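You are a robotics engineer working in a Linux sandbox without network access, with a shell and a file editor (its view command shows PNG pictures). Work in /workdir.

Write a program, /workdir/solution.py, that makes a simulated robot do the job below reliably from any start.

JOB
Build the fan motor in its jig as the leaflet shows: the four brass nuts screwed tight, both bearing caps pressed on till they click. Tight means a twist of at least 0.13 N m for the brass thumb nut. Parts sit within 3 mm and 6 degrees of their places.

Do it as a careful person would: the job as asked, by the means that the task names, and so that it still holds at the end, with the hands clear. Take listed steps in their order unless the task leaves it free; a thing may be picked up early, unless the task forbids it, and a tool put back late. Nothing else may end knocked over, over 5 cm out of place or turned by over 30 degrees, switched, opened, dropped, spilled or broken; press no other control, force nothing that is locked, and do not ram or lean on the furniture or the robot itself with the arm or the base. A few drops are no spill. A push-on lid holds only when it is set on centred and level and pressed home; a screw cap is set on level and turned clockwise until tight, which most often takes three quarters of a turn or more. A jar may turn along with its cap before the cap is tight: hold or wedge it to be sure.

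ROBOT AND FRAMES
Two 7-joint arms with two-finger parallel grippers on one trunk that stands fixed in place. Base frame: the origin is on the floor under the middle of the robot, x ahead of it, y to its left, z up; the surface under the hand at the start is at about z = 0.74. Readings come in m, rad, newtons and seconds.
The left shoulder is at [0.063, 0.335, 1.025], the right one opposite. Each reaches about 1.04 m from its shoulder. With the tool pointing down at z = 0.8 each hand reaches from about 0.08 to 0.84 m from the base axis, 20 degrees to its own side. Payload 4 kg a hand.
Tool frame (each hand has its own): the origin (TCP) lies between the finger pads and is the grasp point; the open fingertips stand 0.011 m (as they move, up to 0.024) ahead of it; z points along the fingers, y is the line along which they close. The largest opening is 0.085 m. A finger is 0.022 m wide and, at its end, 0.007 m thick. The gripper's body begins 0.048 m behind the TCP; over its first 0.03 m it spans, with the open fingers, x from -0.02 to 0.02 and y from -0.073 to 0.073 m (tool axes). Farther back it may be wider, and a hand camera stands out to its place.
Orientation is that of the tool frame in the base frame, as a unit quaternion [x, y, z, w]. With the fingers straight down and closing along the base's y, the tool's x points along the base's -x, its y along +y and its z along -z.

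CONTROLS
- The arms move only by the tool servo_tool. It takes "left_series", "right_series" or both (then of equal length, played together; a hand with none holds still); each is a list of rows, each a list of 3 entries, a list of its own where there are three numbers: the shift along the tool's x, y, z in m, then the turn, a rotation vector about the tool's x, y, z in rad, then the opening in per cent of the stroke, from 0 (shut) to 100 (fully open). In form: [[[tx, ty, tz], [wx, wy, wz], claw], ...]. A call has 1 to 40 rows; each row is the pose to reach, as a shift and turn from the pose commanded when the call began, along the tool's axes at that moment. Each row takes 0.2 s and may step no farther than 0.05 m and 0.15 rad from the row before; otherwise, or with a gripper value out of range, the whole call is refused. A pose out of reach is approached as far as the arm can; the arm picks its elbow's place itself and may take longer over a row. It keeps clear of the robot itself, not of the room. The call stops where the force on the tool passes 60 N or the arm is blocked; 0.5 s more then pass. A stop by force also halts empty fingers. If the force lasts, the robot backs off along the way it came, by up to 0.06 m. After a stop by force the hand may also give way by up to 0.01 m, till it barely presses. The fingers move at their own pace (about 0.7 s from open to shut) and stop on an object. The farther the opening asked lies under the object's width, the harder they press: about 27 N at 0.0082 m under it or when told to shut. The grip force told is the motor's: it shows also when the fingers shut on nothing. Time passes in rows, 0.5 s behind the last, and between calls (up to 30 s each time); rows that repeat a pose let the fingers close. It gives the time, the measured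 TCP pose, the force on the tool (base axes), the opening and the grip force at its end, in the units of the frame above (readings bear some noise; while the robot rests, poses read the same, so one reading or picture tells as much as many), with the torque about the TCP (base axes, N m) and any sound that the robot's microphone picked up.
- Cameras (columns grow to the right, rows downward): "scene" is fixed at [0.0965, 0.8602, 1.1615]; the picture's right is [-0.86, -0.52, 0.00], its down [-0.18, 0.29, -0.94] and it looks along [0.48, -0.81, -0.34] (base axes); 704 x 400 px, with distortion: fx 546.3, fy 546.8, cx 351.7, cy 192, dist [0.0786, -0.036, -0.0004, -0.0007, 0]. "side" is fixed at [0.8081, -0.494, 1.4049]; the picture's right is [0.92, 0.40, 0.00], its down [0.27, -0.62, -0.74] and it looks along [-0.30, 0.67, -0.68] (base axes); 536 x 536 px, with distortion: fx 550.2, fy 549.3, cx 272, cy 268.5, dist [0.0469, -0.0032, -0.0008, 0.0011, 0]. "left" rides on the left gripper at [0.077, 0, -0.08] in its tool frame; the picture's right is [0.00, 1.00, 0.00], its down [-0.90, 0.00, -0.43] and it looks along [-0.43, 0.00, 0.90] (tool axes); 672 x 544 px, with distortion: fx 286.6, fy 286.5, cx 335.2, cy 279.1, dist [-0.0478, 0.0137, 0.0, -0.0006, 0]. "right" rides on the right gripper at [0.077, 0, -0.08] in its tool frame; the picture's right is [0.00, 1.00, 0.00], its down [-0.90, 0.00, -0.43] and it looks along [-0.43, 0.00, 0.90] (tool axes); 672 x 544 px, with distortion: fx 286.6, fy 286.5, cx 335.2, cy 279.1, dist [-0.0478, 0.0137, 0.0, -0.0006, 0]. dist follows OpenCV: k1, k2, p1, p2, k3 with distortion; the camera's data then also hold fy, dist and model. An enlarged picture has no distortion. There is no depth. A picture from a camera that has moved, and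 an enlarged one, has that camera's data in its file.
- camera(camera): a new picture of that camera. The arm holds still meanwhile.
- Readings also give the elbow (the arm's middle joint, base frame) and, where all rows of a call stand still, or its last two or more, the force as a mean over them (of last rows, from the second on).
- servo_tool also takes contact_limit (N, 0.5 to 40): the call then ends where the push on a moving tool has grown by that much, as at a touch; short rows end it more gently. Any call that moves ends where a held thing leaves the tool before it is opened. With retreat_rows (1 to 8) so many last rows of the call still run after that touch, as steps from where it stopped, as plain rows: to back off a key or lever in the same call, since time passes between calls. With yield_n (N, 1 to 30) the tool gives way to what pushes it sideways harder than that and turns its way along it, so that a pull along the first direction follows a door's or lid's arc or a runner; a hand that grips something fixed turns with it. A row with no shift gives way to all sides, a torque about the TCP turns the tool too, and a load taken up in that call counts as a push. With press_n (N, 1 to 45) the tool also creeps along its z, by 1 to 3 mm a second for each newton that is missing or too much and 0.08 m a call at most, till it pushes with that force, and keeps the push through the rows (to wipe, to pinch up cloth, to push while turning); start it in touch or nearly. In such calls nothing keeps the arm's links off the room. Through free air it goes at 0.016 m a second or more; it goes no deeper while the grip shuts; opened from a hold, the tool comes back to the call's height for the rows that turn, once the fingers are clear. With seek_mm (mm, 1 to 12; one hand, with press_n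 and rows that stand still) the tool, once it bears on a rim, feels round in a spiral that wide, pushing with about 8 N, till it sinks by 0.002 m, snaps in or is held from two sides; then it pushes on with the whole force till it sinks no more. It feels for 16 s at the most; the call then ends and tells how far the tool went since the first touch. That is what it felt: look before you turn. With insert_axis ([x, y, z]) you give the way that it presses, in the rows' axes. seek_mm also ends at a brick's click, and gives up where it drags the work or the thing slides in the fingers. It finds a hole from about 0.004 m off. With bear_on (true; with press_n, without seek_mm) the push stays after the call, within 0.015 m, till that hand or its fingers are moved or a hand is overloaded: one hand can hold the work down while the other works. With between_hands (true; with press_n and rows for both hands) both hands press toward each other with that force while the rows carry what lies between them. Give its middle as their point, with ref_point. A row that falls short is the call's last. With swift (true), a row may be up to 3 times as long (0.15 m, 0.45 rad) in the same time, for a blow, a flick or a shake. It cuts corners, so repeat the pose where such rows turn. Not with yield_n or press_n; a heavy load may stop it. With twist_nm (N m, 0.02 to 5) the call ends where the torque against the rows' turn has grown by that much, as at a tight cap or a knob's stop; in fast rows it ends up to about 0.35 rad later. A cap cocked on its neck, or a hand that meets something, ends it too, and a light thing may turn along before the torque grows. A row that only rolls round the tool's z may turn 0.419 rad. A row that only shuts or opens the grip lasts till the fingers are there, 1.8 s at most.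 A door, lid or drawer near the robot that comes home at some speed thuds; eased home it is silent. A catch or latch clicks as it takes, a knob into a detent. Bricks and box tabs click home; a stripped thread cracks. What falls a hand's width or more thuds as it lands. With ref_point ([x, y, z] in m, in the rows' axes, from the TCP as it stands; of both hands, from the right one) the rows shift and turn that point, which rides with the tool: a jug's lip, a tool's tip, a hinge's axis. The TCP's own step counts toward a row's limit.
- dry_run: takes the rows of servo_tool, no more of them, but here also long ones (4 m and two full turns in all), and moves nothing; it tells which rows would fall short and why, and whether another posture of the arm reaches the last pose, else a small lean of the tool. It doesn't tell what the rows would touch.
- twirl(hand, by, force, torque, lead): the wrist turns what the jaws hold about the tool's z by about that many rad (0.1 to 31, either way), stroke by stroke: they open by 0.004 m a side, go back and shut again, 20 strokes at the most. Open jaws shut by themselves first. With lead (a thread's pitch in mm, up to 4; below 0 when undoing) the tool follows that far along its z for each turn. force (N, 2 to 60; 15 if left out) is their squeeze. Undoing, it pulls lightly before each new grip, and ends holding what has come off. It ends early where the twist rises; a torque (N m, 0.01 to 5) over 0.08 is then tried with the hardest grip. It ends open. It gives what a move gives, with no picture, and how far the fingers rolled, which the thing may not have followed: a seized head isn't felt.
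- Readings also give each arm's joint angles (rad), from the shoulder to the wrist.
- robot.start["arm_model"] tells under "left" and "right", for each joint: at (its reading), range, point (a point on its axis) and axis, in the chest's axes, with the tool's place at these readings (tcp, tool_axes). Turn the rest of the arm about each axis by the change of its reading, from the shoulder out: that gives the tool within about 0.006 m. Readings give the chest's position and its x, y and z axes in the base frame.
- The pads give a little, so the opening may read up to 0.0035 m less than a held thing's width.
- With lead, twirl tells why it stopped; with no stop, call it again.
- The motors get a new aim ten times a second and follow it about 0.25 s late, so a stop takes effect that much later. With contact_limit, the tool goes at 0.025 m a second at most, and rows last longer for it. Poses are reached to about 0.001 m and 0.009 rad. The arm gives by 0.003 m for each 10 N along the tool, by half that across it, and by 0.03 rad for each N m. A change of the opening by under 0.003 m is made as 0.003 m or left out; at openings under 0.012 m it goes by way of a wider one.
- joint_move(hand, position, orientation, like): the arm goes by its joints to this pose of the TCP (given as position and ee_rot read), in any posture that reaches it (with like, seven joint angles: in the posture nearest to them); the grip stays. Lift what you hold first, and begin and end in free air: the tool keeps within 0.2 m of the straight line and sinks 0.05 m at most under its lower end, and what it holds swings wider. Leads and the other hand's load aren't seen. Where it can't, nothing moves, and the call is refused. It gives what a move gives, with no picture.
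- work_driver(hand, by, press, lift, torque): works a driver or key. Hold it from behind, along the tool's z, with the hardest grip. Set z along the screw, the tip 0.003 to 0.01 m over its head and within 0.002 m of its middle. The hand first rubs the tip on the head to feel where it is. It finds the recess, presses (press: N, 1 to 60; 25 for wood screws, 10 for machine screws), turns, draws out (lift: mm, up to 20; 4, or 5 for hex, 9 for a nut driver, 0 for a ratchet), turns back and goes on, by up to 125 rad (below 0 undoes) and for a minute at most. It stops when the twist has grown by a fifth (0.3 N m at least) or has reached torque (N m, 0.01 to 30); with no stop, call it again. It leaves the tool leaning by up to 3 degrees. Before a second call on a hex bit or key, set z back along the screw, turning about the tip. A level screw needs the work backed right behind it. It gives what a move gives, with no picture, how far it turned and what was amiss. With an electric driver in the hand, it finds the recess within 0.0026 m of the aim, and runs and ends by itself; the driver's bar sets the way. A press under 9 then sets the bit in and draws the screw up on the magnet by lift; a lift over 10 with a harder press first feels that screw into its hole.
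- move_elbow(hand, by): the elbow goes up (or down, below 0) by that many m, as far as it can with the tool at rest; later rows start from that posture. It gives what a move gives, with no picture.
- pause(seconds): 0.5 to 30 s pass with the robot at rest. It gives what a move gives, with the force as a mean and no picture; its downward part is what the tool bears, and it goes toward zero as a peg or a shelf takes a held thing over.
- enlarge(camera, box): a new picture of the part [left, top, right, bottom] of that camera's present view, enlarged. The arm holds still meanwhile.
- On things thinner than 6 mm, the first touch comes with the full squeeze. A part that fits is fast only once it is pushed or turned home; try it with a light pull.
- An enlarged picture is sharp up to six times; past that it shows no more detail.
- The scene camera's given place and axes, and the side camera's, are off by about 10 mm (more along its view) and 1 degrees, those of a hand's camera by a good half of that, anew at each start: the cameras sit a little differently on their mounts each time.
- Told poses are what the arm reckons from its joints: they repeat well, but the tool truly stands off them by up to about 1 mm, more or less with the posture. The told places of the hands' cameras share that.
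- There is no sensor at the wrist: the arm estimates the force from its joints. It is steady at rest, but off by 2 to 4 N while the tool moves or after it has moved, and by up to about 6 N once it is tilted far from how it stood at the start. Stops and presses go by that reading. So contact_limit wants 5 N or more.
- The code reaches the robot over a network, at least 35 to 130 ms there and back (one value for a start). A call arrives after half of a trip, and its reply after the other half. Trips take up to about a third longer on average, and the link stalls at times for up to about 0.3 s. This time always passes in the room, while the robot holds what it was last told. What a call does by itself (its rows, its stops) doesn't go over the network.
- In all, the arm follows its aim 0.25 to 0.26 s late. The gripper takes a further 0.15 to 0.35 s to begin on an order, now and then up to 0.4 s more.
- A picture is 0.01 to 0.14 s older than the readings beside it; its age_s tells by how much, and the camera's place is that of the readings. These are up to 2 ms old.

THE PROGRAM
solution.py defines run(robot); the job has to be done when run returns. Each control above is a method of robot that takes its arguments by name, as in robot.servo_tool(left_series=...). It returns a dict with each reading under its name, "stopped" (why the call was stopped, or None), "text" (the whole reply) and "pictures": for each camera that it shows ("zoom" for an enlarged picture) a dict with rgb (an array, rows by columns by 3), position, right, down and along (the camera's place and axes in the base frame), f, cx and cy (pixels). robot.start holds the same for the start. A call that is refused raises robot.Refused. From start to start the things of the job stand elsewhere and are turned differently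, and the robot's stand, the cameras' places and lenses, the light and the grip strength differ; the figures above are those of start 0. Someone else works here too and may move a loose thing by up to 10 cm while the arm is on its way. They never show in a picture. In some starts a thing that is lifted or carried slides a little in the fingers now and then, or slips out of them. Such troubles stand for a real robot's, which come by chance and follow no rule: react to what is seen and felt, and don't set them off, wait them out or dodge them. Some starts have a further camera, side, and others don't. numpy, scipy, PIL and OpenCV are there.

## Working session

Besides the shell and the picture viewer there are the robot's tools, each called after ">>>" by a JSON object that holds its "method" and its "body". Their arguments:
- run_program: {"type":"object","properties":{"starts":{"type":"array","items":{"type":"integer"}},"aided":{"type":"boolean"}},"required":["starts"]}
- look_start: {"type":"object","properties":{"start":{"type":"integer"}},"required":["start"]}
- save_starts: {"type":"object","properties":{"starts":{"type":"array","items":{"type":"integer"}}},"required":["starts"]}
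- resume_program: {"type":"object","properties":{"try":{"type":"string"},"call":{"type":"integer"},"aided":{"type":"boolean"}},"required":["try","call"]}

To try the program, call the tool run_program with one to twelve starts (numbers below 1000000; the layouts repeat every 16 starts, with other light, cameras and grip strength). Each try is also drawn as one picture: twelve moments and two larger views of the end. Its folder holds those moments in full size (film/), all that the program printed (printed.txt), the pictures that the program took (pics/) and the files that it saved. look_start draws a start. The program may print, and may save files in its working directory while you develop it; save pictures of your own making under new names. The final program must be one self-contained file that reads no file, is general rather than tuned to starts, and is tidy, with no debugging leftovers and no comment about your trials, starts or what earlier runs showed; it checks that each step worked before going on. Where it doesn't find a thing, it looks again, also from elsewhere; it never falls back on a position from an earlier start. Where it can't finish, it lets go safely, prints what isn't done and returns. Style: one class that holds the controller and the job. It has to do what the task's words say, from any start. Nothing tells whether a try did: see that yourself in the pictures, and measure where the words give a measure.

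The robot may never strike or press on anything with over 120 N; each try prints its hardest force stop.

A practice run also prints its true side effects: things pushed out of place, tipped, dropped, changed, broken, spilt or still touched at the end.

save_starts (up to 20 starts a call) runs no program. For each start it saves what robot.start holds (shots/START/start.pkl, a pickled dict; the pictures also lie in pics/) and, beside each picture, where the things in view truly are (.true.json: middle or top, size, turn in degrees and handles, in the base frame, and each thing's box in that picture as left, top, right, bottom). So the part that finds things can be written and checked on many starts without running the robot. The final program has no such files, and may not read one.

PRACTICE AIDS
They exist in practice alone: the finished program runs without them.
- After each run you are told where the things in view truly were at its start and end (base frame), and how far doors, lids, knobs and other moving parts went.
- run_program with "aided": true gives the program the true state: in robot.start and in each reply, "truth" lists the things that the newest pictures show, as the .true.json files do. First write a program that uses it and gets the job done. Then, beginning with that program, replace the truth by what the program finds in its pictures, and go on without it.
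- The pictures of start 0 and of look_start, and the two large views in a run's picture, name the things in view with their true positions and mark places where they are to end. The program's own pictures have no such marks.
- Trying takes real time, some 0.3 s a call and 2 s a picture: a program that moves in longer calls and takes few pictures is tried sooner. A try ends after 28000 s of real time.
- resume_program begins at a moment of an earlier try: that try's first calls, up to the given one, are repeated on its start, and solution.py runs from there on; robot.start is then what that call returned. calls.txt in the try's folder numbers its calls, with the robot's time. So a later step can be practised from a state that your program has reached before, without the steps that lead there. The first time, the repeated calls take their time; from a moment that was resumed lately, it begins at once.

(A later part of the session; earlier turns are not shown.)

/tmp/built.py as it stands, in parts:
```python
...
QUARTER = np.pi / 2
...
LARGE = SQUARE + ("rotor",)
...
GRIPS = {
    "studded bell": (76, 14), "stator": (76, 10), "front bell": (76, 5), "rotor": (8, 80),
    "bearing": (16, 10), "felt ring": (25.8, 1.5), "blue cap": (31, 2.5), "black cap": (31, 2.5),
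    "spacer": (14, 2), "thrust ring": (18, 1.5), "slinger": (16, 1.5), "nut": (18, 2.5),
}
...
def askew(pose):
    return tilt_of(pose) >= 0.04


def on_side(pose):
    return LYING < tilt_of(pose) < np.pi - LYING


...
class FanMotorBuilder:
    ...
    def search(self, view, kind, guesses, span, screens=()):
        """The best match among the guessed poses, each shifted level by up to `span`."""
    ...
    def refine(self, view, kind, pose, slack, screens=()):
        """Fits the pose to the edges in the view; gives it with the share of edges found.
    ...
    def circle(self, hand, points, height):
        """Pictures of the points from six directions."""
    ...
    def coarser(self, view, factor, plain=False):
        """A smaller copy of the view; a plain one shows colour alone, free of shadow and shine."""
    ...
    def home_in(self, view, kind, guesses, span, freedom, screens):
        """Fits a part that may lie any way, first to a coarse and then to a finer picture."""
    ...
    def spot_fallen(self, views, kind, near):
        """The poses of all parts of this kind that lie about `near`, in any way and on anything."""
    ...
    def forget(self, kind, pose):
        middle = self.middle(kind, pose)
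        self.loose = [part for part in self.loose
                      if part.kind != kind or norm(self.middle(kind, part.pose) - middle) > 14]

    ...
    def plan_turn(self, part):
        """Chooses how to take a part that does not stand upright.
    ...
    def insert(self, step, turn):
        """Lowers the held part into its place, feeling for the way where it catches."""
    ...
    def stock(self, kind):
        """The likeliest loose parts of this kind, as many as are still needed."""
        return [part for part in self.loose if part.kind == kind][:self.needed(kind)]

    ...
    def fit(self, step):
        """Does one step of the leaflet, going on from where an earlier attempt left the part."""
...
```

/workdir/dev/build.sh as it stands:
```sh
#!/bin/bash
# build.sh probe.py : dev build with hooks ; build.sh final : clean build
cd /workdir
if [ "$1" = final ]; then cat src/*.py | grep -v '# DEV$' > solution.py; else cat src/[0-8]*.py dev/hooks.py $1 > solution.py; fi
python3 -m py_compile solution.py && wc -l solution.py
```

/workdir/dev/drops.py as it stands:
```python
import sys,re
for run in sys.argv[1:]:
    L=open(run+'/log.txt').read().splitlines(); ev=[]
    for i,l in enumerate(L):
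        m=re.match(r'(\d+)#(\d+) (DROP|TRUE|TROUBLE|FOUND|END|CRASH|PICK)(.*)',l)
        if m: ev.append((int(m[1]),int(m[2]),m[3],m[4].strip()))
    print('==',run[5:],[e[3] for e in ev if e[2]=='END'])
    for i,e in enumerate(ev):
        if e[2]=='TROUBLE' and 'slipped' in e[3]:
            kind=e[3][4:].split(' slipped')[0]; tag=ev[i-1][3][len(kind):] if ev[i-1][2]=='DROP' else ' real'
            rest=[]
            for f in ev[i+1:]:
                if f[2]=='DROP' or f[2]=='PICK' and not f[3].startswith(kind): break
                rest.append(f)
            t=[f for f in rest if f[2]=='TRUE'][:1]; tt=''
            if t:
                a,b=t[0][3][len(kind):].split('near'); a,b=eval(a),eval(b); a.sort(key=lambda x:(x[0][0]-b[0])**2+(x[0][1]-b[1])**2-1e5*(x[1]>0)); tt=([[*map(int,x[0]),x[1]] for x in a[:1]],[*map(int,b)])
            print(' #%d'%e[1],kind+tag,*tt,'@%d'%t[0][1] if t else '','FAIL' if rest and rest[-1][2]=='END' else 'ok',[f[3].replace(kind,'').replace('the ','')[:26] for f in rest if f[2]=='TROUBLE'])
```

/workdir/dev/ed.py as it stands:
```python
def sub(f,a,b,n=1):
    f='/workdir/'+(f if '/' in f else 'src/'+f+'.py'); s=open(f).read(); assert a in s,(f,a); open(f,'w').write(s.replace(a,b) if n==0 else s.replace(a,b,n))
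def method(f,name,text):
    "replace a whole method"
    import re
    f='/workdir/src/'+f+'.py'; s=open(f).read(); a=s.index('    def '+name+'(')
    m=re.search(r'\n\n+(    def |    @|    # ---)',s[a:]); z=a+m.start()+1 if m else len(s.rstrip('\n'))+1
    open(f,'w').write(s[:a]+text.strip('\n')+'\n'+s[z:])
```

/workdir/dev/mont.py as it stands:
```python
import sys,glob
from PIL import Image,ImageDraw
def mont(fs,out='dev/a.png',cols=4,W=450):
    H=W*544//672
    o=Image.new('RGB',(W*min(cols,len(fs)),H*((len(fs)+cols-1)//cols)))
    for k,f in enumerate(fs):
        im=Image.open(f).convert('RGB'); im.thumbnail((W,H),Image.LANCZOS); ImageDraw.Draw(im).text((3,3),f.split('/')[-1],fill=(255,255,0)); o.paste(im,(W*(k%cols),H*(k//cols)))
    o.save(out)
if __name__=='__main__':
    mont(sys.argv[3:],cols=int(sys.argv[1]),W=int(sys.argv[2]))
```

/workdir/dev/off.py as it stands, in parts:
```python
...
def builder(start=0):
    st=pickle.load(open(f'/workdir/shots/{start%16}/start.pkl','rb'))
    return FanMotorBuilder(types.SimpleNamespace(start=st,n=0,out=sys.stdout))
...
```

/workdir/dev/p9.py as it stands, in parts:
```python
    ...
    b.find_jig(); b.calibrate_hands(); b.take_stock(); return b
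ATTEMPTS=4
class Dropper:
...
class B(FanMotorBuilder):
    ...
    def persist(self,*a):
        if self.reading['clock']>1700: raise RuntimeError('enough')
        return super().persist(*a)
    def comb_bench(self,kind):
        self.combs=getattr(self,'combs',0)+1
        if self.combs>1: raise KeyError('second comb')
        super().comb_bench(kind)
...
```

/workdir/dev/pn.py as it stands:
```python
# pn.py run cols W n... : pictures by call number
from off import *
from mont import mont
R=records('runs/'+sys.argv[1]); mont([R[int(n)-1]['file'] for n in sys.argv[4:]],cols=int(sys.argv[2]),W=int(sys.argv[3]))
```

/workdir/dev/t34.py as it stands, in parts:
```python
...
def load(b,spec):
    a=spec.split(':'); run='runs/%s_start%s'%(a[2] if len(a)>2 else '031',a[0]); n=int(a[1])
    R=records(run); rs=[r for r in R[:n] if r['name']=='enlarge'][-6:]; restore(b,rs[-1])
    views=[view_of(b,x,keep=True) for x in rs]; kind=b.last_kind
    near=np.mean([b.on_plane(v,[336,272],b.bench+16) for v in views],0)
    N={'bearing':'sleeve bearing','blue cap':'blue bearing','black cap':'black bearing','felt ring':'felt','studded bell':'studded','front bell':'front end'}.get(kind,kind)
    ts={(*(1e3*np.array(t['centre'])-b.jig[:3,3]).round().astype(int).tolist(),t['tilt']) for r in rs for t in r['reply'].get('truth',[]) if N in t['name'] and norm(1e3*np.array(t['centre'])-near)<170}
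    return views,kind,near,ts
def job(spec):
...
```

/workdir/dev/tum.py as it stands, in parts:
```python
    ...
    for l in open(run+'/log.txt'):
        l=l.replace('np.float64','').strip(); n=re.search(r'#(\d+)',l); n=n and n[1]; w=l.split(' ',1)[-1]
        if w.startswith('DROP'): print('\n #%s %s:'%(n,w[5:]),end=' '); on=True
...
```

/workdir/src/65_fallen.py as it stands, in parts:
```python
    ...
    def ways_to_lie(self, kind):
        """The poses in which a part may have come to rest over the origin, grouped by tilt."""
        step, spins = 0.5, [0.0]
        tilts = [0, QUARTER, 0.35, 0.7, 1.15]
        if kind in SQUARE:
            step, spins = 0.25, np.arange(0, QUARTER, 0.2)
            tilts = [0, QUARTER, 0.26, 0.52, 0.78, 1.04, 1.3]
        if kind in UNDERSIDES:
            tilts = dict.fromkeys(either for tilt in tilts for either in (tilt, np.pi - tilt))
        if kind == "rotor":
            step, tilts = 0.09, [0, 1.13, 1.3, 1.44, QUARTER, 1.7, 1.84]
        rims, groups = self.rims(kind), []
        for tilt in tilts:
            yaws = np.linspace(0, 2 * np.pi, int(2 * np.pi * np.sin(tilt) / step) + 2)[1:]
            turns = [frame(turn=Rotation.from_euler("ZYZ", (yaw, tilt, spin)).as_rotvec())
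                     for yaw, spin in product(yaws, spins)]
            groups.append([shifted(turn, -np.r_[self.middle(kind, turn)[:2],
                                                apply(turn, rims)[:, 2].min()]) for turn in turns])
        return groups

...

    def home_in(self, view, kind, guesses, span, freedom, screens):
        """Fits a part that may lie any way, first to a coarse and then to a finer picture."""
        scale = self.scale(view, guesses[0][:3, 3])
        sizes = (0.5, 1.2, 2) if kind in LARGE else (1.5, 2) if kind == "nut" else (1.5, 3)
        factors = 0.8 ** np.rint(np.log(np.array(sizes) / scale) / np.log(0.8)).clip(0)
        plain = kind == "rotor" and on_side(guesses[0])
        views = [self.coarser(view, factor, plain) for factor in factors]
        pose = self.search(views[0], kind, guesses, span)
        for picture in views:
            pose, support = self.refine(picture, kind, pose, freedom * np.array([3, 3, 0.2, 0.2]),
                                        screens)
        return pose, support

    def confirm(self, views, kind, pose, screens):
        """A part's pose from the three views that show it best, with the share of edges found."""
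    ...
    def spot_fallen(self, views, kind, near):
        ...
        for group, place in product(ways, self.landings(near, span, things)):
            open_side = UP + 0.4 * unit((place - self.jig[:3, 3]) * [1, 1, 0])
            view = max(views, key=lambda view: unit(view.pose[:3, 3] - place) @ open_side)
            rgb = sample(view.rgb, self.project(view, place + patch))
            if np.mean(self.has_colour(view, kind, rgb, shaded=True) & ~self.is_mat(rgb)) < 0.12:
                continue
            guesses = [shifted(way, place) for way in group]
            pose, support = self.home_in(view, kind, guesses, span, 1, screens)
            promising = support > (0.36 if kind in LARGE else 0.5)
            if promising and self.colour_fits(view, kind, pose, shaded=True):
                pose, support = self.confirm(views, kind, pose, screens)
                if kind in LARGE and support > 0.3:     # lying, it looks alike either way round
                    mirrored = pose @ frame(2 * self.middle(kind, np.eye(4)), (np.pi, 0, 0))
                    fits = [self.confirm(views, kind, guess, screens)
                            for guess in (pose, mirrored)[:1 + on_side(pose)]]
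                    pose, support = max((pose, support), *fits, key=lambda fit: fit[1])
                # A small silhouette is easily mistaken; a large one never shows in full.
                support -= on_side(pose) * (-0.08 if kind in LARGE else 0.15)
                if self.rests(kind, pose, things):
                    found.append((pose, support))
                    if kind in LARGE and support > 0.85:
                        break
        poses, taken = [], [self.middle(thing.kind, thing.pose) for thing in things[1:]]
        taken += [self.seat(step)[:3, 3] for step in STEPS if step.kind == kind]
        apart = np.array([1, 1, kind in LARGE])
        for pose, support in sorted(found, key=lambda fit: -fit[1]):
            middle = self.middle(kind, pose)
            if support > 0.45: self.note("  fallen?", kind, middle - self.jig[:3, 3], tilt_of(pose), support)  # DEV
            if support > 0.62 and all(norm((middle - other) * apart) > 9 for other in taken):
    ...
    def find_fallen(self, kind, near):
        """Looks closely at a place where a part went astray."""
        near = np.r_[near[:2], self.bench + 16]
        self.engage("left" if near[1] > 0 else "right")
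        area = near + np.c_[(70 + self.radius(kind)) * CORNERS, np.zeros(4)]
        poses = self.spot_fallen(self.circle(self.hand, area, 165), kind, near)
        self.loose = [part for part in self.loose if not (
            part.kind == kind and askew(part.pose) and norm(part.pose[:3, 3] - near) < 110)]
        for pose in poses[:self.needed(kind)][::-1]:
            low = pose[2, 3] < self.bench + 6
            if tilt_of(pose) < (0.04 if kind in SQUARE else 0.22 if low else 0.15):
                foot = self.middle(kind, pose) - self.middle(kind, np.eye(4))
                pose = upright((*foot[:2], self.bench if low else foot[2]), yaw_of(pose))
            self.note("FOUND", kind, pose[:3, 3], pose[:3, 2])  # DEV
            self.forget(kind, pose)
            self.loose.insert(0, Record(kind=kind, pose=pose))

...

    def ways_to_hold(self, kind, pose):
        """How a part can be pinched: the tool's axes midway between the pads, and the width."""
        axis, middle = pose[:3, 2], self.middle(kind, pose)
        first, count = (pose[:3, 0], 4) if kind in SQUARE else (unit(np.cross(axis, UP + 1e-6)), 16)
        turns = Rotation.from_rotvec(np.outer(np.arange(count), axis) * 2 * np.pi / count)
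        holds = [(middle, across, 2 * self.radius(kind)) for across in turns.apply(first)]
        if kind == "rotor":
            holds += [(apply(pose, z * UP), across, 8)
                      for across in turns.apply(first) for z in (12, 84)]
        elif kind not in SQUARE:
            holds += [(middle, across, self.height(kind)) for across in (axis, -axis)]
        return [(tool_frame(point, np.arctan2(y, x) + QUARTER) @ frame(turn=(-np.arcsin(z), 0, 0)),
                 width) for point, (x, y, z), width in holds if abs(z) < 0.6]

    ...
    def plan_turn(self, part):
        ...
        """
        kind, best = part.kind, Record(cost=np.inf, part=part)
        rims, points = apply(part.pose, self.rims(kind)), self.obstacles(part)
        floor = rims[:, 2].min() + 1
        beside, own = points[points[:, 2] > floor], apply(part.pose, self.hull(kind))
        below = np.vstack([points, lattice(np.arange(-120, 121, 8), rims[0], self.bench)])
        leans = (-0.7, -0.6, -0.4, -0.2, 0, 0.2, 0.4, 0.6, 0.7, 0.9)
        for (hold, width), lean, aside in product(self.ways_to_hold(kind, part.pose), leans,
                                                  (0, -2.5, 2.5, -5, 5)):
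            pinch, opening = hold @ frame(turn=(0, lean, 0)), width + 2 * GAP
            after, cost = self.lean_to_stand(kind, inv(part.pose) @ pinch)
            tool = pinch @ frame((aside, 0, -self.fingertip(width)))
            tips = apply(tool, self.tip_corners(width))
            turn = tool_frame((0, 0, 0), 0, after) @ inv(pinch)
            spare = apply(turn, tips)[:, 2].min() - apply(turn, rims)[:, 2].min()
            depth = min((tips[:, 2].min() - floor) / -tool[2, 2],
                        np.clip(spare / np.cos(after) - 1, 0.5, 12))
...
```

View /workdir/dev/a.png

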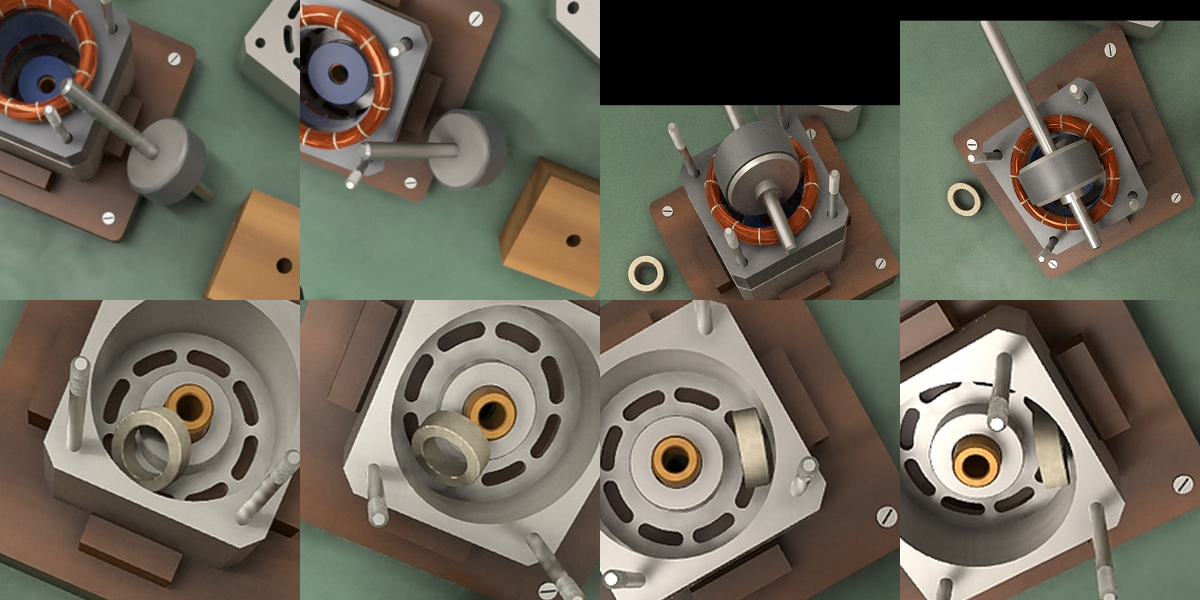

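```bash
cd /workdir && python3 - <<'E'
import sys; sys.path.insert(0,'dev')
from ed import *
sub('65_fallen','''        poses = self.spot_fallen(self.circle(self.hand, area, 165), kind, near)
        self.loose = [part for part in self.loose if not (
            part.kind == kind and askew(part.pose) and norm(part.pose[:3, 3] - near) < 110)]
''','''        views = self.circle(self.hand, area, 165)
        self.forget_doubtful(kind, near)
        poses = self.spot_fallen(views, kind, near)
''')
sub('65_fallen','''    def ways_to_hold(''','''    def forget_doubtful(self, kind, near):
        """Forgets how a part lay here before, and what it may have been mistaken for."""
        sure = {id(part) for other in GRIPS for part in self.stock(other)
                if other != kind or not askew(part.pose)}
        self.loose = [part for part in self.loose
                      if id(part) in sure or norm(part.pose[:3, 3] - near) > 110]

    def ways_to_hold(''')
sub('65_fallen','(0.36 if kind in LARGE else 0.5)','(0.42 if kind in LARGE else 0.5)')
sub('65_fallen','[0, 1.13, 1.3, 1.44, QUARTER, 1.7, 1.84]','[0, 1.13, 1.3, 1.44, QUARTER, 1.7, 1.84, 0.95, 0.75, 0.55, 0.35]')
method('65_fallen','home_in','''    def home_in(self, view, kind, guesses, span, freedom, screens):
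        """Fits a part that may lie any way, first to a coarse and then to a finer picture."""
        scale, fits = self.scale(view, guesses[0][:3, 3]), []
        sizes = (0.5, 1.2, 2) if kind in LARGE else (1.5, 2) if kind == "nut" else (1.5, 3)
        factors = 0.8 ** np.rint(np.log(np.array(sizes) / scale) / np.log(0.8)).clip(0)
        slack = freedom * np.array([3, 3, 0.2, 0.2])
        for plain in {False, kind == "rotor" and on_side(guesses[0])}:
            views = [self.coarser(view, factor, plain) for factor in factors]
            pose = self.search(views[0], kind, guesses, span)
            for picture in views:
                pose, support = self.refine(picture, kind, pose, slack, screens)
            fits.append((pose, support))
        return max(fits, key=lambda fit: fit[1])
''')
E
sed -i 's/    return views,kind,near,ts/    b.forget_doubtful(kind,near); return views,kind,near,ts/' dev/t34.py
python3 dev/t34.py 348:80:037 341:273:037 342:247:037 346:171:037 320:81:033 325:121:033 326:97:033 329:67:033; grep PICK runs/037_start34[07]/log.txt | grep "np.float" | sed 's/np.float64//g; s/\([0-9]\.[0-9][0-9]\)[0-9]*/\1/g' | cut -c14-170; cat dev/t35.py
```

```text
348:80:037 studded bell {(-44, 112, 48, 13)} | -43,107,23 13° 0.89 | n=1 5s
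341:273:037 rotor {(-13, -68, 46, 42)} | -13,-77,36 41° 0.67 | n=1 160s
342:247:037 rotor {(16, -2, 76, 90)} | 4,0,70 98° 0.63; 7,1,64 97° 0.56; -6,0,87 107° 0.55; 1,0,70 66° 0.52 | n=1 260s
346:171:037 rotor {(135, 7, 22, 90)} | 123,3,22 90° 0.81; 124,4,25 78° 0.58; 121,2,40 63° 0.48; 121,3,26 62° 0.46 | n=1 218s
320:81:033 rotor {(-113, -133, 22, 90)} | -120,-123,21 90° 0.79; -124,-118,29 63° 0.50; -122,-121,22 65° 0.48 | n=1 122s
325:121:033 rotor {(-76, 73, 23, 90)} | -75,87,22 91° 0.81; -75,88,26 74° 0.64; -77,90,33 70° 0.56; -74,93,41 56° 0.54 | n=1 112s
326:97:033 rotor {(21, -38, 38, 90)} | 34,-43,37 89° 0.71; 34,-40,45 84° 0.66; 35,-39,47 70° 0.53; 39,-41,43 59° 0.49 | n=2 99s
329:67:033 rotor {(60, -243, 20, 106)} | 63,-230,24 105° 0.75; 64,-230,17 82° 0.60; 60,-256,17 72° 0.50; 63,-231,22 87° 0.47 | n=1 48s
t340/log.txt:261#143 PICK felt ring left 0 47.71 [668.36, -114.07, 769.34] 0.84 ((-5.19), (-0.7), -2.5, (0.5), (-0.17), 25.8)
t340/log.txt:355#176 PICK felt ring left 0 46.66 [668.19, -114.27, 770.11] 0.85 ((-5.00), (-0.7), -2.5, (0.5), (-0.07), 25.8)
t340/log.txt:448#209 PICK felt ring left 0 46.88 [668.5, -114.1, 770.44] 0.85 ((-5.11), (-0.7), -2.5, (0.5), (-0.07), 25.8)
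t347/log.txt:275#161 PICK felt ring left 0.9 47.14 [572.51, 59.48, 771.85] 1.58 ((-5.41), (-0.68), -2.5, (0.5), (-1.34), 25.8)
t347/log.txt:501#262 PICK felt ring left 0.7 46.28 [570.29, 59.91, 772.18] 1.56 ((-5.70), (-0.7), -5, (1.74), (2.09), 25.8)
t347/log.txt:588#296 PICK felt ring left 0.9 47.79 [572.67, 59.22, 772.11] 1.54 ((-5.91), (-0.64), -2.5, (0.5), (-1.07), 25.8)
import sys,time; sys.path.insert(0,'dev')
from t34 import *
b=builder(0); views,kind,near,ts=load(b,'308:123'); spot=b.free_spot('stator')
for kind,tilts in [('nut',(20,90,180)),('blue cap',(90,166,180)),('spacer',(90,)),('thrust ring',(90,)),('bearing',(40,90)),('felt ring',(22,90)),('studded bell',(15,90,180)),('front bell',(74,149,180)),('stator',(20,90)),('rotor',(75,90))]:
  for tilt in tilts:
    for yaw in (0.3,2.0):
        turn=frame(turn=Rotation.from_euler('ZYZ',(yaw,np.radians(tilt),0.0 if tilt==90 else .3)).as_rotvec())
        pose=shifted(turn,spot[:3,3]-np.r_[b.middle(kind,turn)[:2],apply(turn,b.rims(kind))[:,2].min()])
        t=time.time(); p=b.plan_turn(Record(kind=kind,pose=pose))
        print(kind,tilt,yaw,'cost %.1f'%p.cost,*( [p.hand[0],'lean',p.lean,'room,after,aside,depth,put,w',np.array(p.room),'-> tilt %d'%np.degrees(tilt_of(tool_frame((0,0,0),0,p.after)@inv(p.grip)))] if p.cost<1e9 else []),'%.1fs'%(time.time()-t))
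```

```bash
cd /workdir && python3 - <<'E'
import sys; sys.path.insert(0,'dev')
from ed import *
sub('65_fallen','if kind in LARGE and support > 0.85:','if kind in LARGE and support > (0.75 if kind == "rotor" else 0.85):')
sub('65_fallen','(0, -2.5, 2.5, -5, 5)','(0, -2.5, 2.5, -5, 5, -8, 8)')
E
cat > dev/t38.py <<'E'
# t38.py spec... : offline find + plan_turn
import sys; sys.path.insert(0,'dev')
from t34 import *
def job(spec):
    b=builder(0); views,kind,near,ts=load(b,spec); b.note=lambda *a:None; t=time.time()
    P=b.spot_fallen(views,kind,near)
    if not P: return spec+' none'
    b.forget(kind,P[0]); part=Record(kind=kind,pose=P[0]); b.loose.insert(0,part); p=b.plan_turn(part)
    return '%s %s axis %s cost %.1f '%(spec,kind,P[0][:3,2],p.cost)+('%s lean %s room,after,aside,depth,spare,w %s'%(p.hand,p.lean,np.array(p.room)) if p.cost<1e9 else '')+' %ds'%(time.time()-t)
if __name__=='__main__':
    from multiprocessing import Pool
    for s in Pool(2).imap(job,sys.argv[1:]): print(s,flush=True)
E
python3 dev/t38.py 348:80:037 341:273:037 342:247:037 340:143:037 347:161:037
```

```text
348:80:037 studded bell axis [-0.05  0.22  0.97] cost 0.9 right lean 0 room,after,aside,depth,spare,w [ 5.5   0.    0.   11.57 14.98 76.  ] 4s
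341:273:037 rotor axis [-0.02  0.66  0.75] cost 4.9 right lean 0 room,after,aside,depth,spare,w [ 4.06  0.72 -2.5  12.   74.64  8.  ] 149s
342:247:037 rotor axis [ 0.99 -0.04 -0.14] cost 42.6 left lean 0 room,after,aside,depth,spare,w [-0.62  0.14 -8.   12.   19.15  8.  ] 253s
340:143:037 felt ring axis [ 0.01 -0.03  1.  ] cost 4.0 right lean 0 room,after,aside,depth,spare,w [ 3.72 -0.03 -2.5   2.75  3.74 25.8 ] 51s
347:161:037 felt ring axis [-0.33 -0.95  0.  ] cost 47.1 left lean 0.9 room,after,aside,depth,spare,w [-5.5  -0.67 -2.5   0.5  -1.26 25.8 ] 36s
```

```bash
cd /workdir && sed -i "s/self.reading\['clock'\]>1700/self.reading['clock']>950/; s/if self.combs>1:/if self.combs>0:/; s/^ATTEMPTS=4/ATTEMPTS=4/" dev/p9.py && dev/build.sh dev/p9.py
```

```text
1947 solution.py
```

>>> {"method": "run_program", "body": {"starts": [341,342,348,350,351,352], "aided": true}}

```text
start 341: the program ran to its end; ended at 980 s after 540 calls; force stops 0; side effects: none; picture: runs/038_start341/film.png
truly, at the start (base frame, m): studded end bell middle [0.772, 0.169, 0.78], turned -26.0 degrees; front end bell middle [0.725, -0.155, 0.756], turned 165.0 degrees; sleeve bearing middle [0.612, 0.064, 0.748], turned 126.0 degrees; felt oil ring middle [0.547, -0.018, 0.744], turned -60.0 degrees; sleeve bearing middle [0.776, -0.049, 0.748], turned -27.0 degrees; felt oil ring middle [0.526, 0.076, 0.744], turned 114.0 degrees; wound stator middle [0.593, 0.21, 0.758], turned -77.0 degrees; motor rotor middle [0.623, -0.276, 0.799], turned -96.0 degrees; nylon spacer middle [0.436, 0.092, 0.745], turned -104.0 degrees; thrust ring middle [0.685, 0.282, 0.744], turned -118.0 degrees; oil slinger middle [0.519, 0.175, 0.744], turned -93.0 degrees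; blue bearing cap middle [0.734, 0.325, 0.745], turned 140.0 degrees; black bearing cap middle [0.763, -0.315, 0.745], turned -163.0 degrees; brass thumb nut middle [0.546, -0.302, 0.745], turned -164.0 degrees; brass thumb nut middle [0.446, -0.053, 0.745], turned 21.0 degrees; brass thumb nut middle [0.519, -0.245, 0.745], turned 55.0 degrees
truly, at the end (base frame, m): studded end bell middle [0.63, -0.02, 0.796], turned 90.0 degrees; front end bell middle [0.631, -0.02, 0.818], turned -180.0 degrees; sleeve bearing middle [0.631, -0.02, 0.768], turned 54.0 degrees; felt oil ring middle [0.547, -0.017, 0.744], turned -61.0 degrees; sleeve bearing middle [0.776, -0.049, 0.748], turned -27.0 degrees; felt oil ring middle [0.631, -0.021, 0.773], turned 52.0 degrees; wound stator middle [0.631, -0.02, 0.794], turned -180.0 degrees; motor rotor middle [0.631, -0.02, 0.807], turned 57.0 degrees; nylon spacer middle [0.631, -0.02, 0.809], turned -137.0 degrees; thrust ring middle [0.631, -0.021, 0.817], turned -149.0 degrees; oil slinger middle [0.519, 0.175, 0.744], turned -93.0 degrees; blue bearing cap middle [0.63, -0.02, 0.774], turned 136.0 degrees; black bearing cap middle [0.763, -0.315, 0.745], turned -163.0 degrees; brass thumb nut middle [0.546, -0.302, 0.745], turned -164.0 degrees; brass thumb nut middle [0.446, -0.053, 0.745], turned 21.0 degrees; brass thumb nut middle [0.519, -0.245, 0.745], turned 55.0 degrees

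start 342: the program ran to its end; ended at 579 s after 332 calls; force stops 0; side effects: mo rotor on the floor; mo nut1 on the floor; picture: runs/038_start342/film.png
truly, at the start (base frame, m): studded end bell middle [0.561, 0.169, 0.78], turned 11.0 degrees; front end bell middle [0.777, -0.053, 0.756], turned 50.0 degrees; sleeve bearing middle [0.589, -0.049, 0.748], turned -10.0 degrees; felt oil ring middle [0.706, 0.121, 0.744], turned 132.0 degrees; sleeve bearing middle [0.653, 0.152, 0.748], turned 83.0 degrees; felt oil ring middle [0.512, 0.051, 0.744], turned -83.0 degrees; wound stator middle [0.804, 0.313, 0.758], turned -90.0 degrees; motor rotor middle [0.582, 0.017, 0.799], turned -169.0 degrees; nylon spacer middle [0.515, 0.273, 0.745], turned 60.0 degrees; thrust ring middle [0.628, 0.269, 0.744], turned -17.0 degrees; oil slinger middle [0.719, 0.338, 0.744], turned 0.0 degrees; blue bearing cap middle [0.497, -0.181, 0.745], turned 19.0 degrees; black bearing cap middle [0.832, -0.207, 0.745], turned -100.0 degrees; brass thumb nut middle [0.532, -0.127, 0.745], turned -54.0 degrees; brass thumb nut middle [0.521, -0.025, 0.745], turned -6.0 degrees; brass thumb nut middle [0.701, -0.202, 0.745], turned -93.0 degrees
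truly, at the end (base frame, m): studded end bell middle [0.68, 0.03, 0.796], turned 0.0 degrees; front end bell middle [0.777, -0.053, 0.756], turned 50.0 degrees; sleeve bearing middle [0.532, -0.055, 0.748], turned 49.0 degrees; felt oil ring middle [0.68, 0.03, 0.773], turned -131.0 degrees; sleeve bearing middle [0.68, 0.03, 0.768], turned 79.0 degrees; felt oil ring middle [0.58, 0.067, 0.744], turned -83.0 degrees; wound stator middle [0.681, 0.03, 0.794], turned -90.0 degrees; motor rotor middle [0.445, 0.082, 0.022], turned 21.0 degrees; nylon spacer middle [0.515, 0.273, 0.745], turned 60.0 degrees; thrust ring middle [0.628, 0.269, 0.744], turned -17.0 degrees; oil slinger middle [0.719, 0.338, 0.744], turned 0.0 degrees; blue bearing cap middle [0.68, 0.03, 0.774], turned 42.0 degrees; black bearing cap middle [0.832, -0.207, 0.745], turned -100.0 degrees; brass thumb nut middle [0.532, -0.127, 0.745], turned -54.0 degrees; brass thumb nut middle [0.407, -0.062, 0.005], turned 1.0 degrees; brass thumb nut middle [0.701, -0.202, 0.745], turned -93.0 degrees

start 348: the program ran to its end; ended at 1118 s after 587 calls; force stops 0; side effects: none; picture: runs/038_start348/film.png
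truly, at the start (base frame, m): studded end bell middle [0.548, 0.051, 0.78], turned -82.0 degrees; front end bell middle [0.565, -0.343, 0.756], turned 109.0 degrees; sleeve bearing middle [0.611, -0.209, 0.748], turned -164.0 degrees; felt oil ring middle [0.72, 0.1, 0.744], turned 169.0 degrees; sleeve bearing middle [0.689, -0.138, 0.748], turned -28.0 degrees; felt oil ring middle [0.421, 0.109, 0.744], turned 21.0 degrees; wound stator middle [0.551, 0.223, 0.758], turned -156.0 degrees; motor rotor middle [0.434, -0.059, 0.799], turned 2.0 degrees; nylon spacer middle [0.396, 0.017, 0.745], turned 50.0 degrees; thrust ring middle [0.49, 0.14, 0.744], turned 152.0 degrees; oil slinger middle [0.622, 0.045, 0.744], turned -41.0 degrees; blue bearing cap middle [0.49, -0.102, 0.745], turned -173.0 degrees; black bearing cap middle [0.433, -0.229, 0.745], turned 76.0 degrees; brass thumb nut middle [0.481, -0.155, 0.745], turned -94.0 degrees; brass thumb nut middle [0.383, -0.244, 0.745], turned 77.0 degrees; brass thumb nut middle [0.716, -0.204, 0.745], turned 103.0 degrees
truly, at the end (base frame, m): studded end bell middle [0.58, -0.07, 0.796], turned 0.0 degrees; front end bell middle [0.579, -0.071, 0.818], turned 90.0 degrees; sleeve bearing middle [0.58, -0.071, 0.768], turned 60.0 degrees; felt oil ring middle [0.648, 0.018, 0.744], turned 137.0 degrees; sleeve bearing middle [0.689, -0.138, 0.748], turned -28.0 degrees; felt oil ring middle [0.58, -0.071, 0.773], turned -20.0 degrees; wound stator middle [0.58, -0.071, 0.794], turned 180.0 degrees; motor rotor middle [0.58, -0.071, 0.807], turned 13.0 degrees; nylon spacer middle [0.58, -0.071, 0.809], turned 51.0 degrees; thrust ring middle [0.58, -0.071, 0.817], turned 141.0 degrees; oil slinger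 middle [0.622, 0.045, 0.744], turned -41.0 degrees; blue bearing cap middle [0.58, -0.07, 0.774], turned -164.0 degrees; black bearing cap middle [0.433, -0.229, 0.745], turned 76.0 degrees; brass thumb nut middle [0.551, -0.041, 0.836], turned -17.0 degrees; brass thumb nut middle [0.609, -0.099, 0.836], turned 35.0 degrees; brass thumb nut middle [0.609, -0.041, 0.836], turned 126.0 degrees

start 350: the program ran to its end; ended at 289 s after 167 calls; force stops 0; side effects: mo cap0 on the floor; picture: runs/038_start350/film.png
truly, at the start (base frame, m): studded end bell middle [0.751, 0.109, 0.78], turned -56.0 degrees; front end bell middle [0.736, -0.2, 0.756], turned 168.0 degrees; sleeve bearing middle [0.656, 0.298, 0.748], turned -126.0 degrees; felt oil ring middle [0.577, -0.041, 0.744], turned -4.0 degrees; sleeve bearing middle [0.662, -0.294, 0.748], turned 52.0 degrees; felt oil ring middle [0.732, -0.298, 0.744], turned 0.0 degrees; wound stator middle [0.61, 0.131, 0.758], turned 116.0 degrees; motor rotor middle [0.79, -0.293, 0.799], turned 164.0 degrees; nylon spacer middle [0.582, 0.014, 0.745], turned -140.0 degrees; thrust ring middle [0.77, 0.284, 0.744], turned 132.0 degrees; oil slinger middle [0.665, 0.227, 0.744], turned -61.0 degrees; blue bearing cap middle [0.525, 0.135, 0.745], turned 83.0 degrees; black bearing cap middle [0.542, -0.242, 0.745], turned 163.0 degrees; brass thumb nut middle [0.604, -0.111, 0.745], turned 80.0 degrees; brass thumb nut middle [0.623, -0.254, 0.745], turned -93.0 degrees; brass thumb nut middle [0.802, -0.067, 0.745], turned 140.0 degrees
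truly, at the end (base frame, m): studded end bell middle [0.68, -0.02, 0.796], turned 0.0 degrees; front end bell middle [0.736, -0.2, 0.756], turned 168.0 degrees; sleeve bearing middle [0.656, 0.298, 0.748], turned -126.0 degrees; felt oil ring middle [0.679, -0.021, 0.773], turned -39.0 degrees; sleeve bearing middle [0.68, -0.021, 0.768], turned 60.0 degrees; felt oil ring middle [0.732, -0.298, 0.744], turned 0.0 degrees; wound stator middle [0.61, 0.131, 0.758], turned 116.0 degrees; motor rotor middle [0.79, -0.293, 0.799], turned 164.0 degrees; nylon spacer middle [0.581, 0.013, 0.745], turned -140.0 degrees; thrust ring middle [0.77, 0.284, 0.744], turned 132.0 degrees; oil slinger middle [0.665, 0.227, 0.744], turned -61.0 degrees; blue bearing cap middle [0.787, 0.784, 0.016], turned 10.0 degrees; black bearing cap middle [0.542, -0.242, 0.745], turned 163.0 degrees; brass thumb nut middle [0.604, -0.111, 0.745], turned 80.0 degrees; brass thumb nut middle [0.623, -0.254, 0.745], turned -93.0 degrees; brass thumb nut middle [0.802, -0.067, 0.745], turned 140.0 degrees

start 351: the program ran to its end; ended at 886 s after 487 calls; force stops 0; side effects: none; picture: runs/038_start351/film.png
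truly, at the start (base frame, m): studded end bell middle [0.625, 0.102, 0.78], turned 179.0 degrees; front end bell middle [0.615, -0.179, 0.756], turned 18.0 degrees; sleeve bearing middle [0.308, -0.168, 0.748], turned 31.0 degrees; felt oil ring middle [0.372, 0.055, 0.744], turned -70.0 degrees; sleeve bearing middle [0.557, 0.02, 0.748], turned -53.0 degrees; felt oil ring middle [0.467, -0.151, 0.744], turned 116.0 degrees; wound stator middle [0.499, 0.113, 0.758], turned -17.0 degrees; motor rotor middle [0.366, -0.076, 0.799], turned 176.0 degrees; nylon spacer middle [0.48, 0.186, 0.745], turned 30.0 degrees; thrust ring middle [0.425, 0.193, 0.744], turned -54.0 degrees; oil slinger middle [0.49, 0.256, 0.744], turned -46.0 degrees; blue bearing cap middle [0.407, 0.112, 0.745], turned 12.0 degrees; black bearing cap middle [0.364, -0.171, 0.745], turned -125.0 degrees; brass thumb nut middle [0.42, -0.206, 0.745], turned 40.0 degrees; brass thumb nut middle [0.386, -0.256, 0.745], turned -50.0 degrees; brass thumb nut middle [0.458, -0.091, 0.745], turned -76.0 degrees
truly, at the end (base frame, m): studded end bell middle [0.529, -0.069, 0.796], turned -180.0 degrees; front end bell middle [0.418, 0.067, 0.778], turned -4.0 degrees; sleeve bearing middle [0.308, -0.168, 0.748], turned 31.0 degrees; felt oil ring middle [0.529, -0.069, 0.773], turned -127.0 degrees; sleeve bearing middle [0.529, -0.069, 0.769], turned -120.0 degrees; felt oil ring middle [0.467, -0.151, 0.744], turned 116.0 degrees; wound stator middle [0.529, -0.069, 0.794], turned -90.0 degrees; motor rotor middle [0.529, -0.069, 0.807], turned -172.0 degrees; nylon spacer middle [0.529, -0.069, 0.809], turned -123.0 degrees; thrust ring middle [0.528, -0.069, 0.817], turned -75.0 degrees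; oil slinger middle [0.49, 0.256, 0.744], turned -46.0 degrees; blue bearing cap middle [0.529, -0.069, 0.774], turned -44.0 degrees; black bearing cap middle [0.364, -0.171, 0.745], turned -125.0 degrees; brass thumb nut middle [0.42, -0.206, 0.745], turned 40.0 degrees; brass thumb nut middle [0.386, -0.256, 0.745], turned -50.0 degrees; brass thumb nut middle [0.458, -0.091, 0.745], turned -76.0 degrees

start 352: the program ran to its end; ended at 643 s after 385 calls; force stops 0; side effects: none; picture: runs/038_start352/film.png
truly, at the start (base frame, m): studded end bell middle [0.604, 0.317, 0.78], turned 72.0 degrees; front end bell middle [0.664, -0.09, 0.756], turned 160.0 degrees; sleeve bearing middle [0.47, 0.419, 0.748], turned 164.0 degrees; felt oil ring middle [0.441, 0.346, 0.744], turned -23.0 degrees; sleeve bearing middle [0.408, 0.113, 0.748], turned 24.0 degrees; felt oil ring middle [0.451, 0.043, 0.744], turned 92.0 degrees; wound stator middle [0.573, 0.195, 0.758], turned -82.0 degrees; motor rotor middle [0.506, -0.168, 0.799], turned -69.0 degrees; nylon spacer middle [0.653, 0.015, 0.745], turned -45.0 degrees; thrust ring middle [0.502, 0.132, 0.744], turned 68.0 degrees; oil slinger middle [0.452, 0.224, 0.744], turned 56.0 degrees; blue bearing cap middle [0.655, 0.152, 0.745], turned 18.0 degrees; black bearing cap middle [0.38, 0.214, 0.745], turned -22.0 degrees; brass thumb nut middle [0.495, 0.083, 0.745], turned 37.0 degrees; brass thumb nut middle [0.637, -0.198, 0.745], turned -43.0 degrees; brass thumb nut middle [0.384, -0.125, 0.745], turned 160.0 degrees
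truly, at the end (base frame, m):
```

```bash
cd /workdir; cp dev/final_034.py solution.py; python3 dev/drops.py runs/038_* | cut -c1-200; grep -h -A30 CRASH runs/038_*/log.txt | grep -E "^[A-Za-z]*Error" | sort | uniq -c; for s in 351 352; do echo == $s; grep -E "DROP|TROUBLE|FOUND|PICK|SET DOWN|TRUE" runs/038_start$s/log.txt | tail -11 | sed 's/np.float64//g; s/\([0-9]\.[0-9][0-9]\)[0-9]*/\1/g' | cut -c1-160; done
```

```text
== 038_start341 ['9']
 #51 studded bell 7 13 [[-76, 60, 53, 19]] [-4, 35] @78 ok [' slipped out of fingers', ' slipped out of fingers']
 #113 studded bell real [[-161, -105, 39, 0]] [-161, -123] @140 ok [' slipped out of fingers']
 #149 studded bell real [[-101, -29, 48, 11]] [-78, -34] @176 ok []
 #289 stator 7 13 [[-31, 254, 18, 180]] [-37, 49] @316 ok []
 #345 rotor 6 13 [[52, -107, 21, 90]] [-16, -77] @372 ok []
 #471 thrust ring 9 16 [[5, 135, 4, 0]] [6, 67] @500 ok []
== 038_start342 ['5']
 #53 studded bell 0 11 [[-111, 118, 40, 0]] [-108, 120] @80 ok []
 #187 blue cap 3 14 [[-120, -131, 5, 0]] [-112, -122] @214 ok []
 #247 stator real [[133, 281, 18, 0]] [124, 284] @274 ok []
 #305 rotor 4 8 [[-235, 52, -718, 90]] [-63, -3] @332 FAIL []
== 038_start348 ['13']
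 #51 studded bell 1 13 [[-48, 115, 40, 0]] [-32, 112] @80 ok []
 #107 bearing 3 10 [[25, -127, 8, 90]] [9, -61] @134 ok []
 #190 felt ring 5 13 [[68, 88, 4, 0]] [55, 76] @217 ok []
 #374 nut 0 12 [[-178, -159, 5, 0]] [-158, -141] @401 ok []
 #456 nut 5 9 [[-54, 49, 21, 0]] [-58, -6] @483 ok []
 #509 nut 9 13 [[8, -37, 91, 0]] [-17, -54] @536 FAIL []
== 038_start350 ['3']
 #138 blue cap 7 12 [[107, 804, -724, 90]] [-46, 34] @167 FAIL []
== 038_start351 ['8']
 #98 felt ring 1 12 [[-135, 111, 3, 0]] [-113, 94] @125 ok []
 #157 blue cap 1 12 [[-111, 163, 4, 0]] [-91, 129] @186 ok []
 #267 spacer 2 14 [[-63, 158, 4, 180]] [-32, 153] @294 ok []
 #340 front bell 4 13 [[134, -120, 16, 180]] [32, -62] @367 FAIL [' slipped out of fingers', 'hand cannot bring  there', 'hand cannot bring  there']
 #376 front bell real [[-15, 187, 15, 180]] [-24, 152] @405 FAIL ['hand cannot bring  there', 'hand cannot bring  there']
== 038_start352 ['4']
 #51 studded bell 0 12 [[28, 239, 40, 0]] [14, 198] @78 ok []
 #158 felt ring 1 9 [[-93, -25, 4, 0]] [-96, -26] @185 ok []
 #242 stator 6 14 [[-29, 153, 18, 180]] [-20, 62] @269 FAIL ['motor is not seen in its j', 'motor is not seen in its j', 'motor is not seen in its j']
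      2 KeyError: 'second comb'
== 351
741#414 SET DOWN front bell [416.4, 50.35, 779.73]
775#433 TRUE front bell [([-111.0, 138.0, 37.0], 90)] near [-112.0, 132.0]
775#433 FOUND front bell [416.58, 51.2, 779.06] [0.08, 1.0, -0.0]
775#433 PICK front bell right -0.6 4.68 [416.58, 51.2, 779.06] 1.57 ((5.49), (0.97), 0, (4.17), (2.91), 76.0)
800#441 TROUBLE the hand cannot bring the front bell there
800#441 SET DOWN front bell [416.66, 51.51, 778.31]
846#472 TRUE front bell [([-111.0, 137.0, 37.0], 90)] near [-113.0, 121.0]
846#472 FOUND front bell [416.17, 51.16, 778.78] [0.07, 1.0, 0.01]
846#472 PICK front bell right -0.6 4.64 [416.17, 51.16, 778.78] 1.56 ((5.49), (0.96), 0, (4.20), (2.96), 76.0)
872#480 TROUBLE the hand cannot bring the front bell there
872#480 SET DOWN front bell [416.36, 51.12, 778.21]
== 352
487#283 SET DOWN stator [547.82, 233.21, 740.26]
538#315 TRUE stator [([-29.0, 153.0, 18.0], 180)] near [-31.0, 153.0]
538#315 FOUND stator [547.22, 233.09, 739.81] [0.0, 0.0, 1.0]
538#315 PICK stator left 0 1.64 [547.22, 233.09, 739.81] 0.0 26.01
556#329 TROUBLE the motor is not seen in its jig
556#329 SET DOWN stator [548.05, 233.17, 739.97]
610#363 TRUE stator [] near [-30.0, 153.0]
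610#363 FOUND stator [547.08, 233.26, 739.81] [0.0, 0.0, 1.0]
610#363 PICK stator left 0 1.64 [547.08, 233.26, 739.81] 0.0 25.85
628#377 TROUBLE the motor is not seen in its jig
628#377 SET DOWN stator [548.02, 233.17, 739.97]
```

```bash
cd /workdir; f(){ sed 's/np.float64//g; s/\([0-9]\.[0-9][0-9]\)[0-9]*/\1/g' | cut -c1-170; }; awk -F'[# ]' '$2>=78 && $2<=150' runs/038_start341/log.txt | grep -v fallen | f | head -24; echo; awk -F'[# ]' '$2>=367 && $2<=377' runs/038_start351/log.txt | grep -v fallen | f; echo; awk -F'[# ]' '$2>=275 && $2<=283' runs/038_start352/log.txt | f; python3 dev/pn.py 038_start352 3 420 281 283 268 2>&1 | tail -1
```

```text
146#78 TRUE studded bell [([-76.0, 60.0, 53.0], 19)] near [-4.0, 35.0]
146#78 FOUND studded bell [566.92, 39.1, 755.24] [-0.32, 0.03, 0.95]
146#78 PICK studded bell right 0.2 4.02 [566.92, 39.1, 755.24] 0.33 ((0.43), (-0.10), 0, (12.0), (13.84), 76.0)
186#81   close look [0.27, -0.12, 0.55] 0.85
194#84   gripped studded bell 76.0 38.7
195#86 SET DOWN studded bell [469.89, -143.7, 741.18]
223#105 TRUE studded bell [([-161.0, -124.0, 39.0], 0)] near [-160.0, -124.0]
223#105 FOUND studded bell [468.63, -143.43, 740.18] [0.0, 0.0, 1.0]
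223#105 PICK studded bell right 0 0.09 [468.63, -143.43, 740.18] 0.0 50.0
229#107   locate studded bell [0.44, -0.27, 0.18] -0.46 0.86
236#110   gripped studded bell 76.0 39.0
238#112   locate studded bell [0.24, 0.12, -6.51] -3.39 0.83
238#112   gauge studded bell [0.24, 0.12, -0.51] [0.4, 0.06, -3.39] 0.83
240#113 TROUBLE the studded bell slipped out of the fingers
253#126   seen stator [593.29, 210.68] 0.66
253#126   seen studded bell [469.25, -125.03] 0.61
253#126   seen studded bell [469.4, -124.55] 0.61
253#126   seen rotor [622.91, -276.19] 0.57
253#126   seen front bell [724.96, -154.99] 0.56
253#126   seen front bell [725.14, -155.26] 0.46
253#126   seen front bell [593.49, 210.79] 0.27
253#126   seen slinger [518.46, 175.05] 0.88
253#126   seen slinger [518.47, 175.09] 0.88
253#126   seen spacer [435.47, 91.95] 0.86

649#367 TRUE front bell [([134.0, -120.0, 16.0], 180)] near [32.0, -62.0]
649#367 FOUND front bell [662.22, -189.78, 772.71] [-0.0, 0.0, -1.0]
649#367 PICK front bell right 0.2 29.36 [662.22, -189.78, 772.71] 3.14 ((5.49), (0.20), 0, (12.0), (18.79), 76.0)
663#369   close look [0.02, -0.03, 0.92] 0.94
669#372   gripped front bell 76.0 40.5
670#374 SET DOWN front bell [505.25, 82.32, 774.73]
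679#376 TROUBLE the front bell slipped out of the fingers

480#276   gripped stator 75.9 34.4
481#278   locate stator [-0.01, 0.0, -6.63] 3.97 0.94
481#278   gauge stator [-0.01, 0.01, -0.63] [2.59, 5.17, 3.97] 0.94
485#281   locate stator [-0.01, 0.02, -5.99] -0.55 0.94
485#281   gauge stator [-0.01, 0.02, 0.01] [0.23, 0.28, -0.55] 0.94
485#281   locate studded bell [1.15, -1.36, 0.05] -3.62 0.23
487#283   locate stator [0.02, 0.02, -6.04] -0.1 0.94
487#283   gauge stator [0.02, 0.02, -0.04] [-0.04, -0.26, -0.1] 0.94
487#283   locate studded bell [-0.05, -3.48, -0.12] -61.57 0.25
487#283 TROUBLE the motor is not seen in its jig
487#283 SET DOWN stator [547.82, 233.21, 740.26]
```

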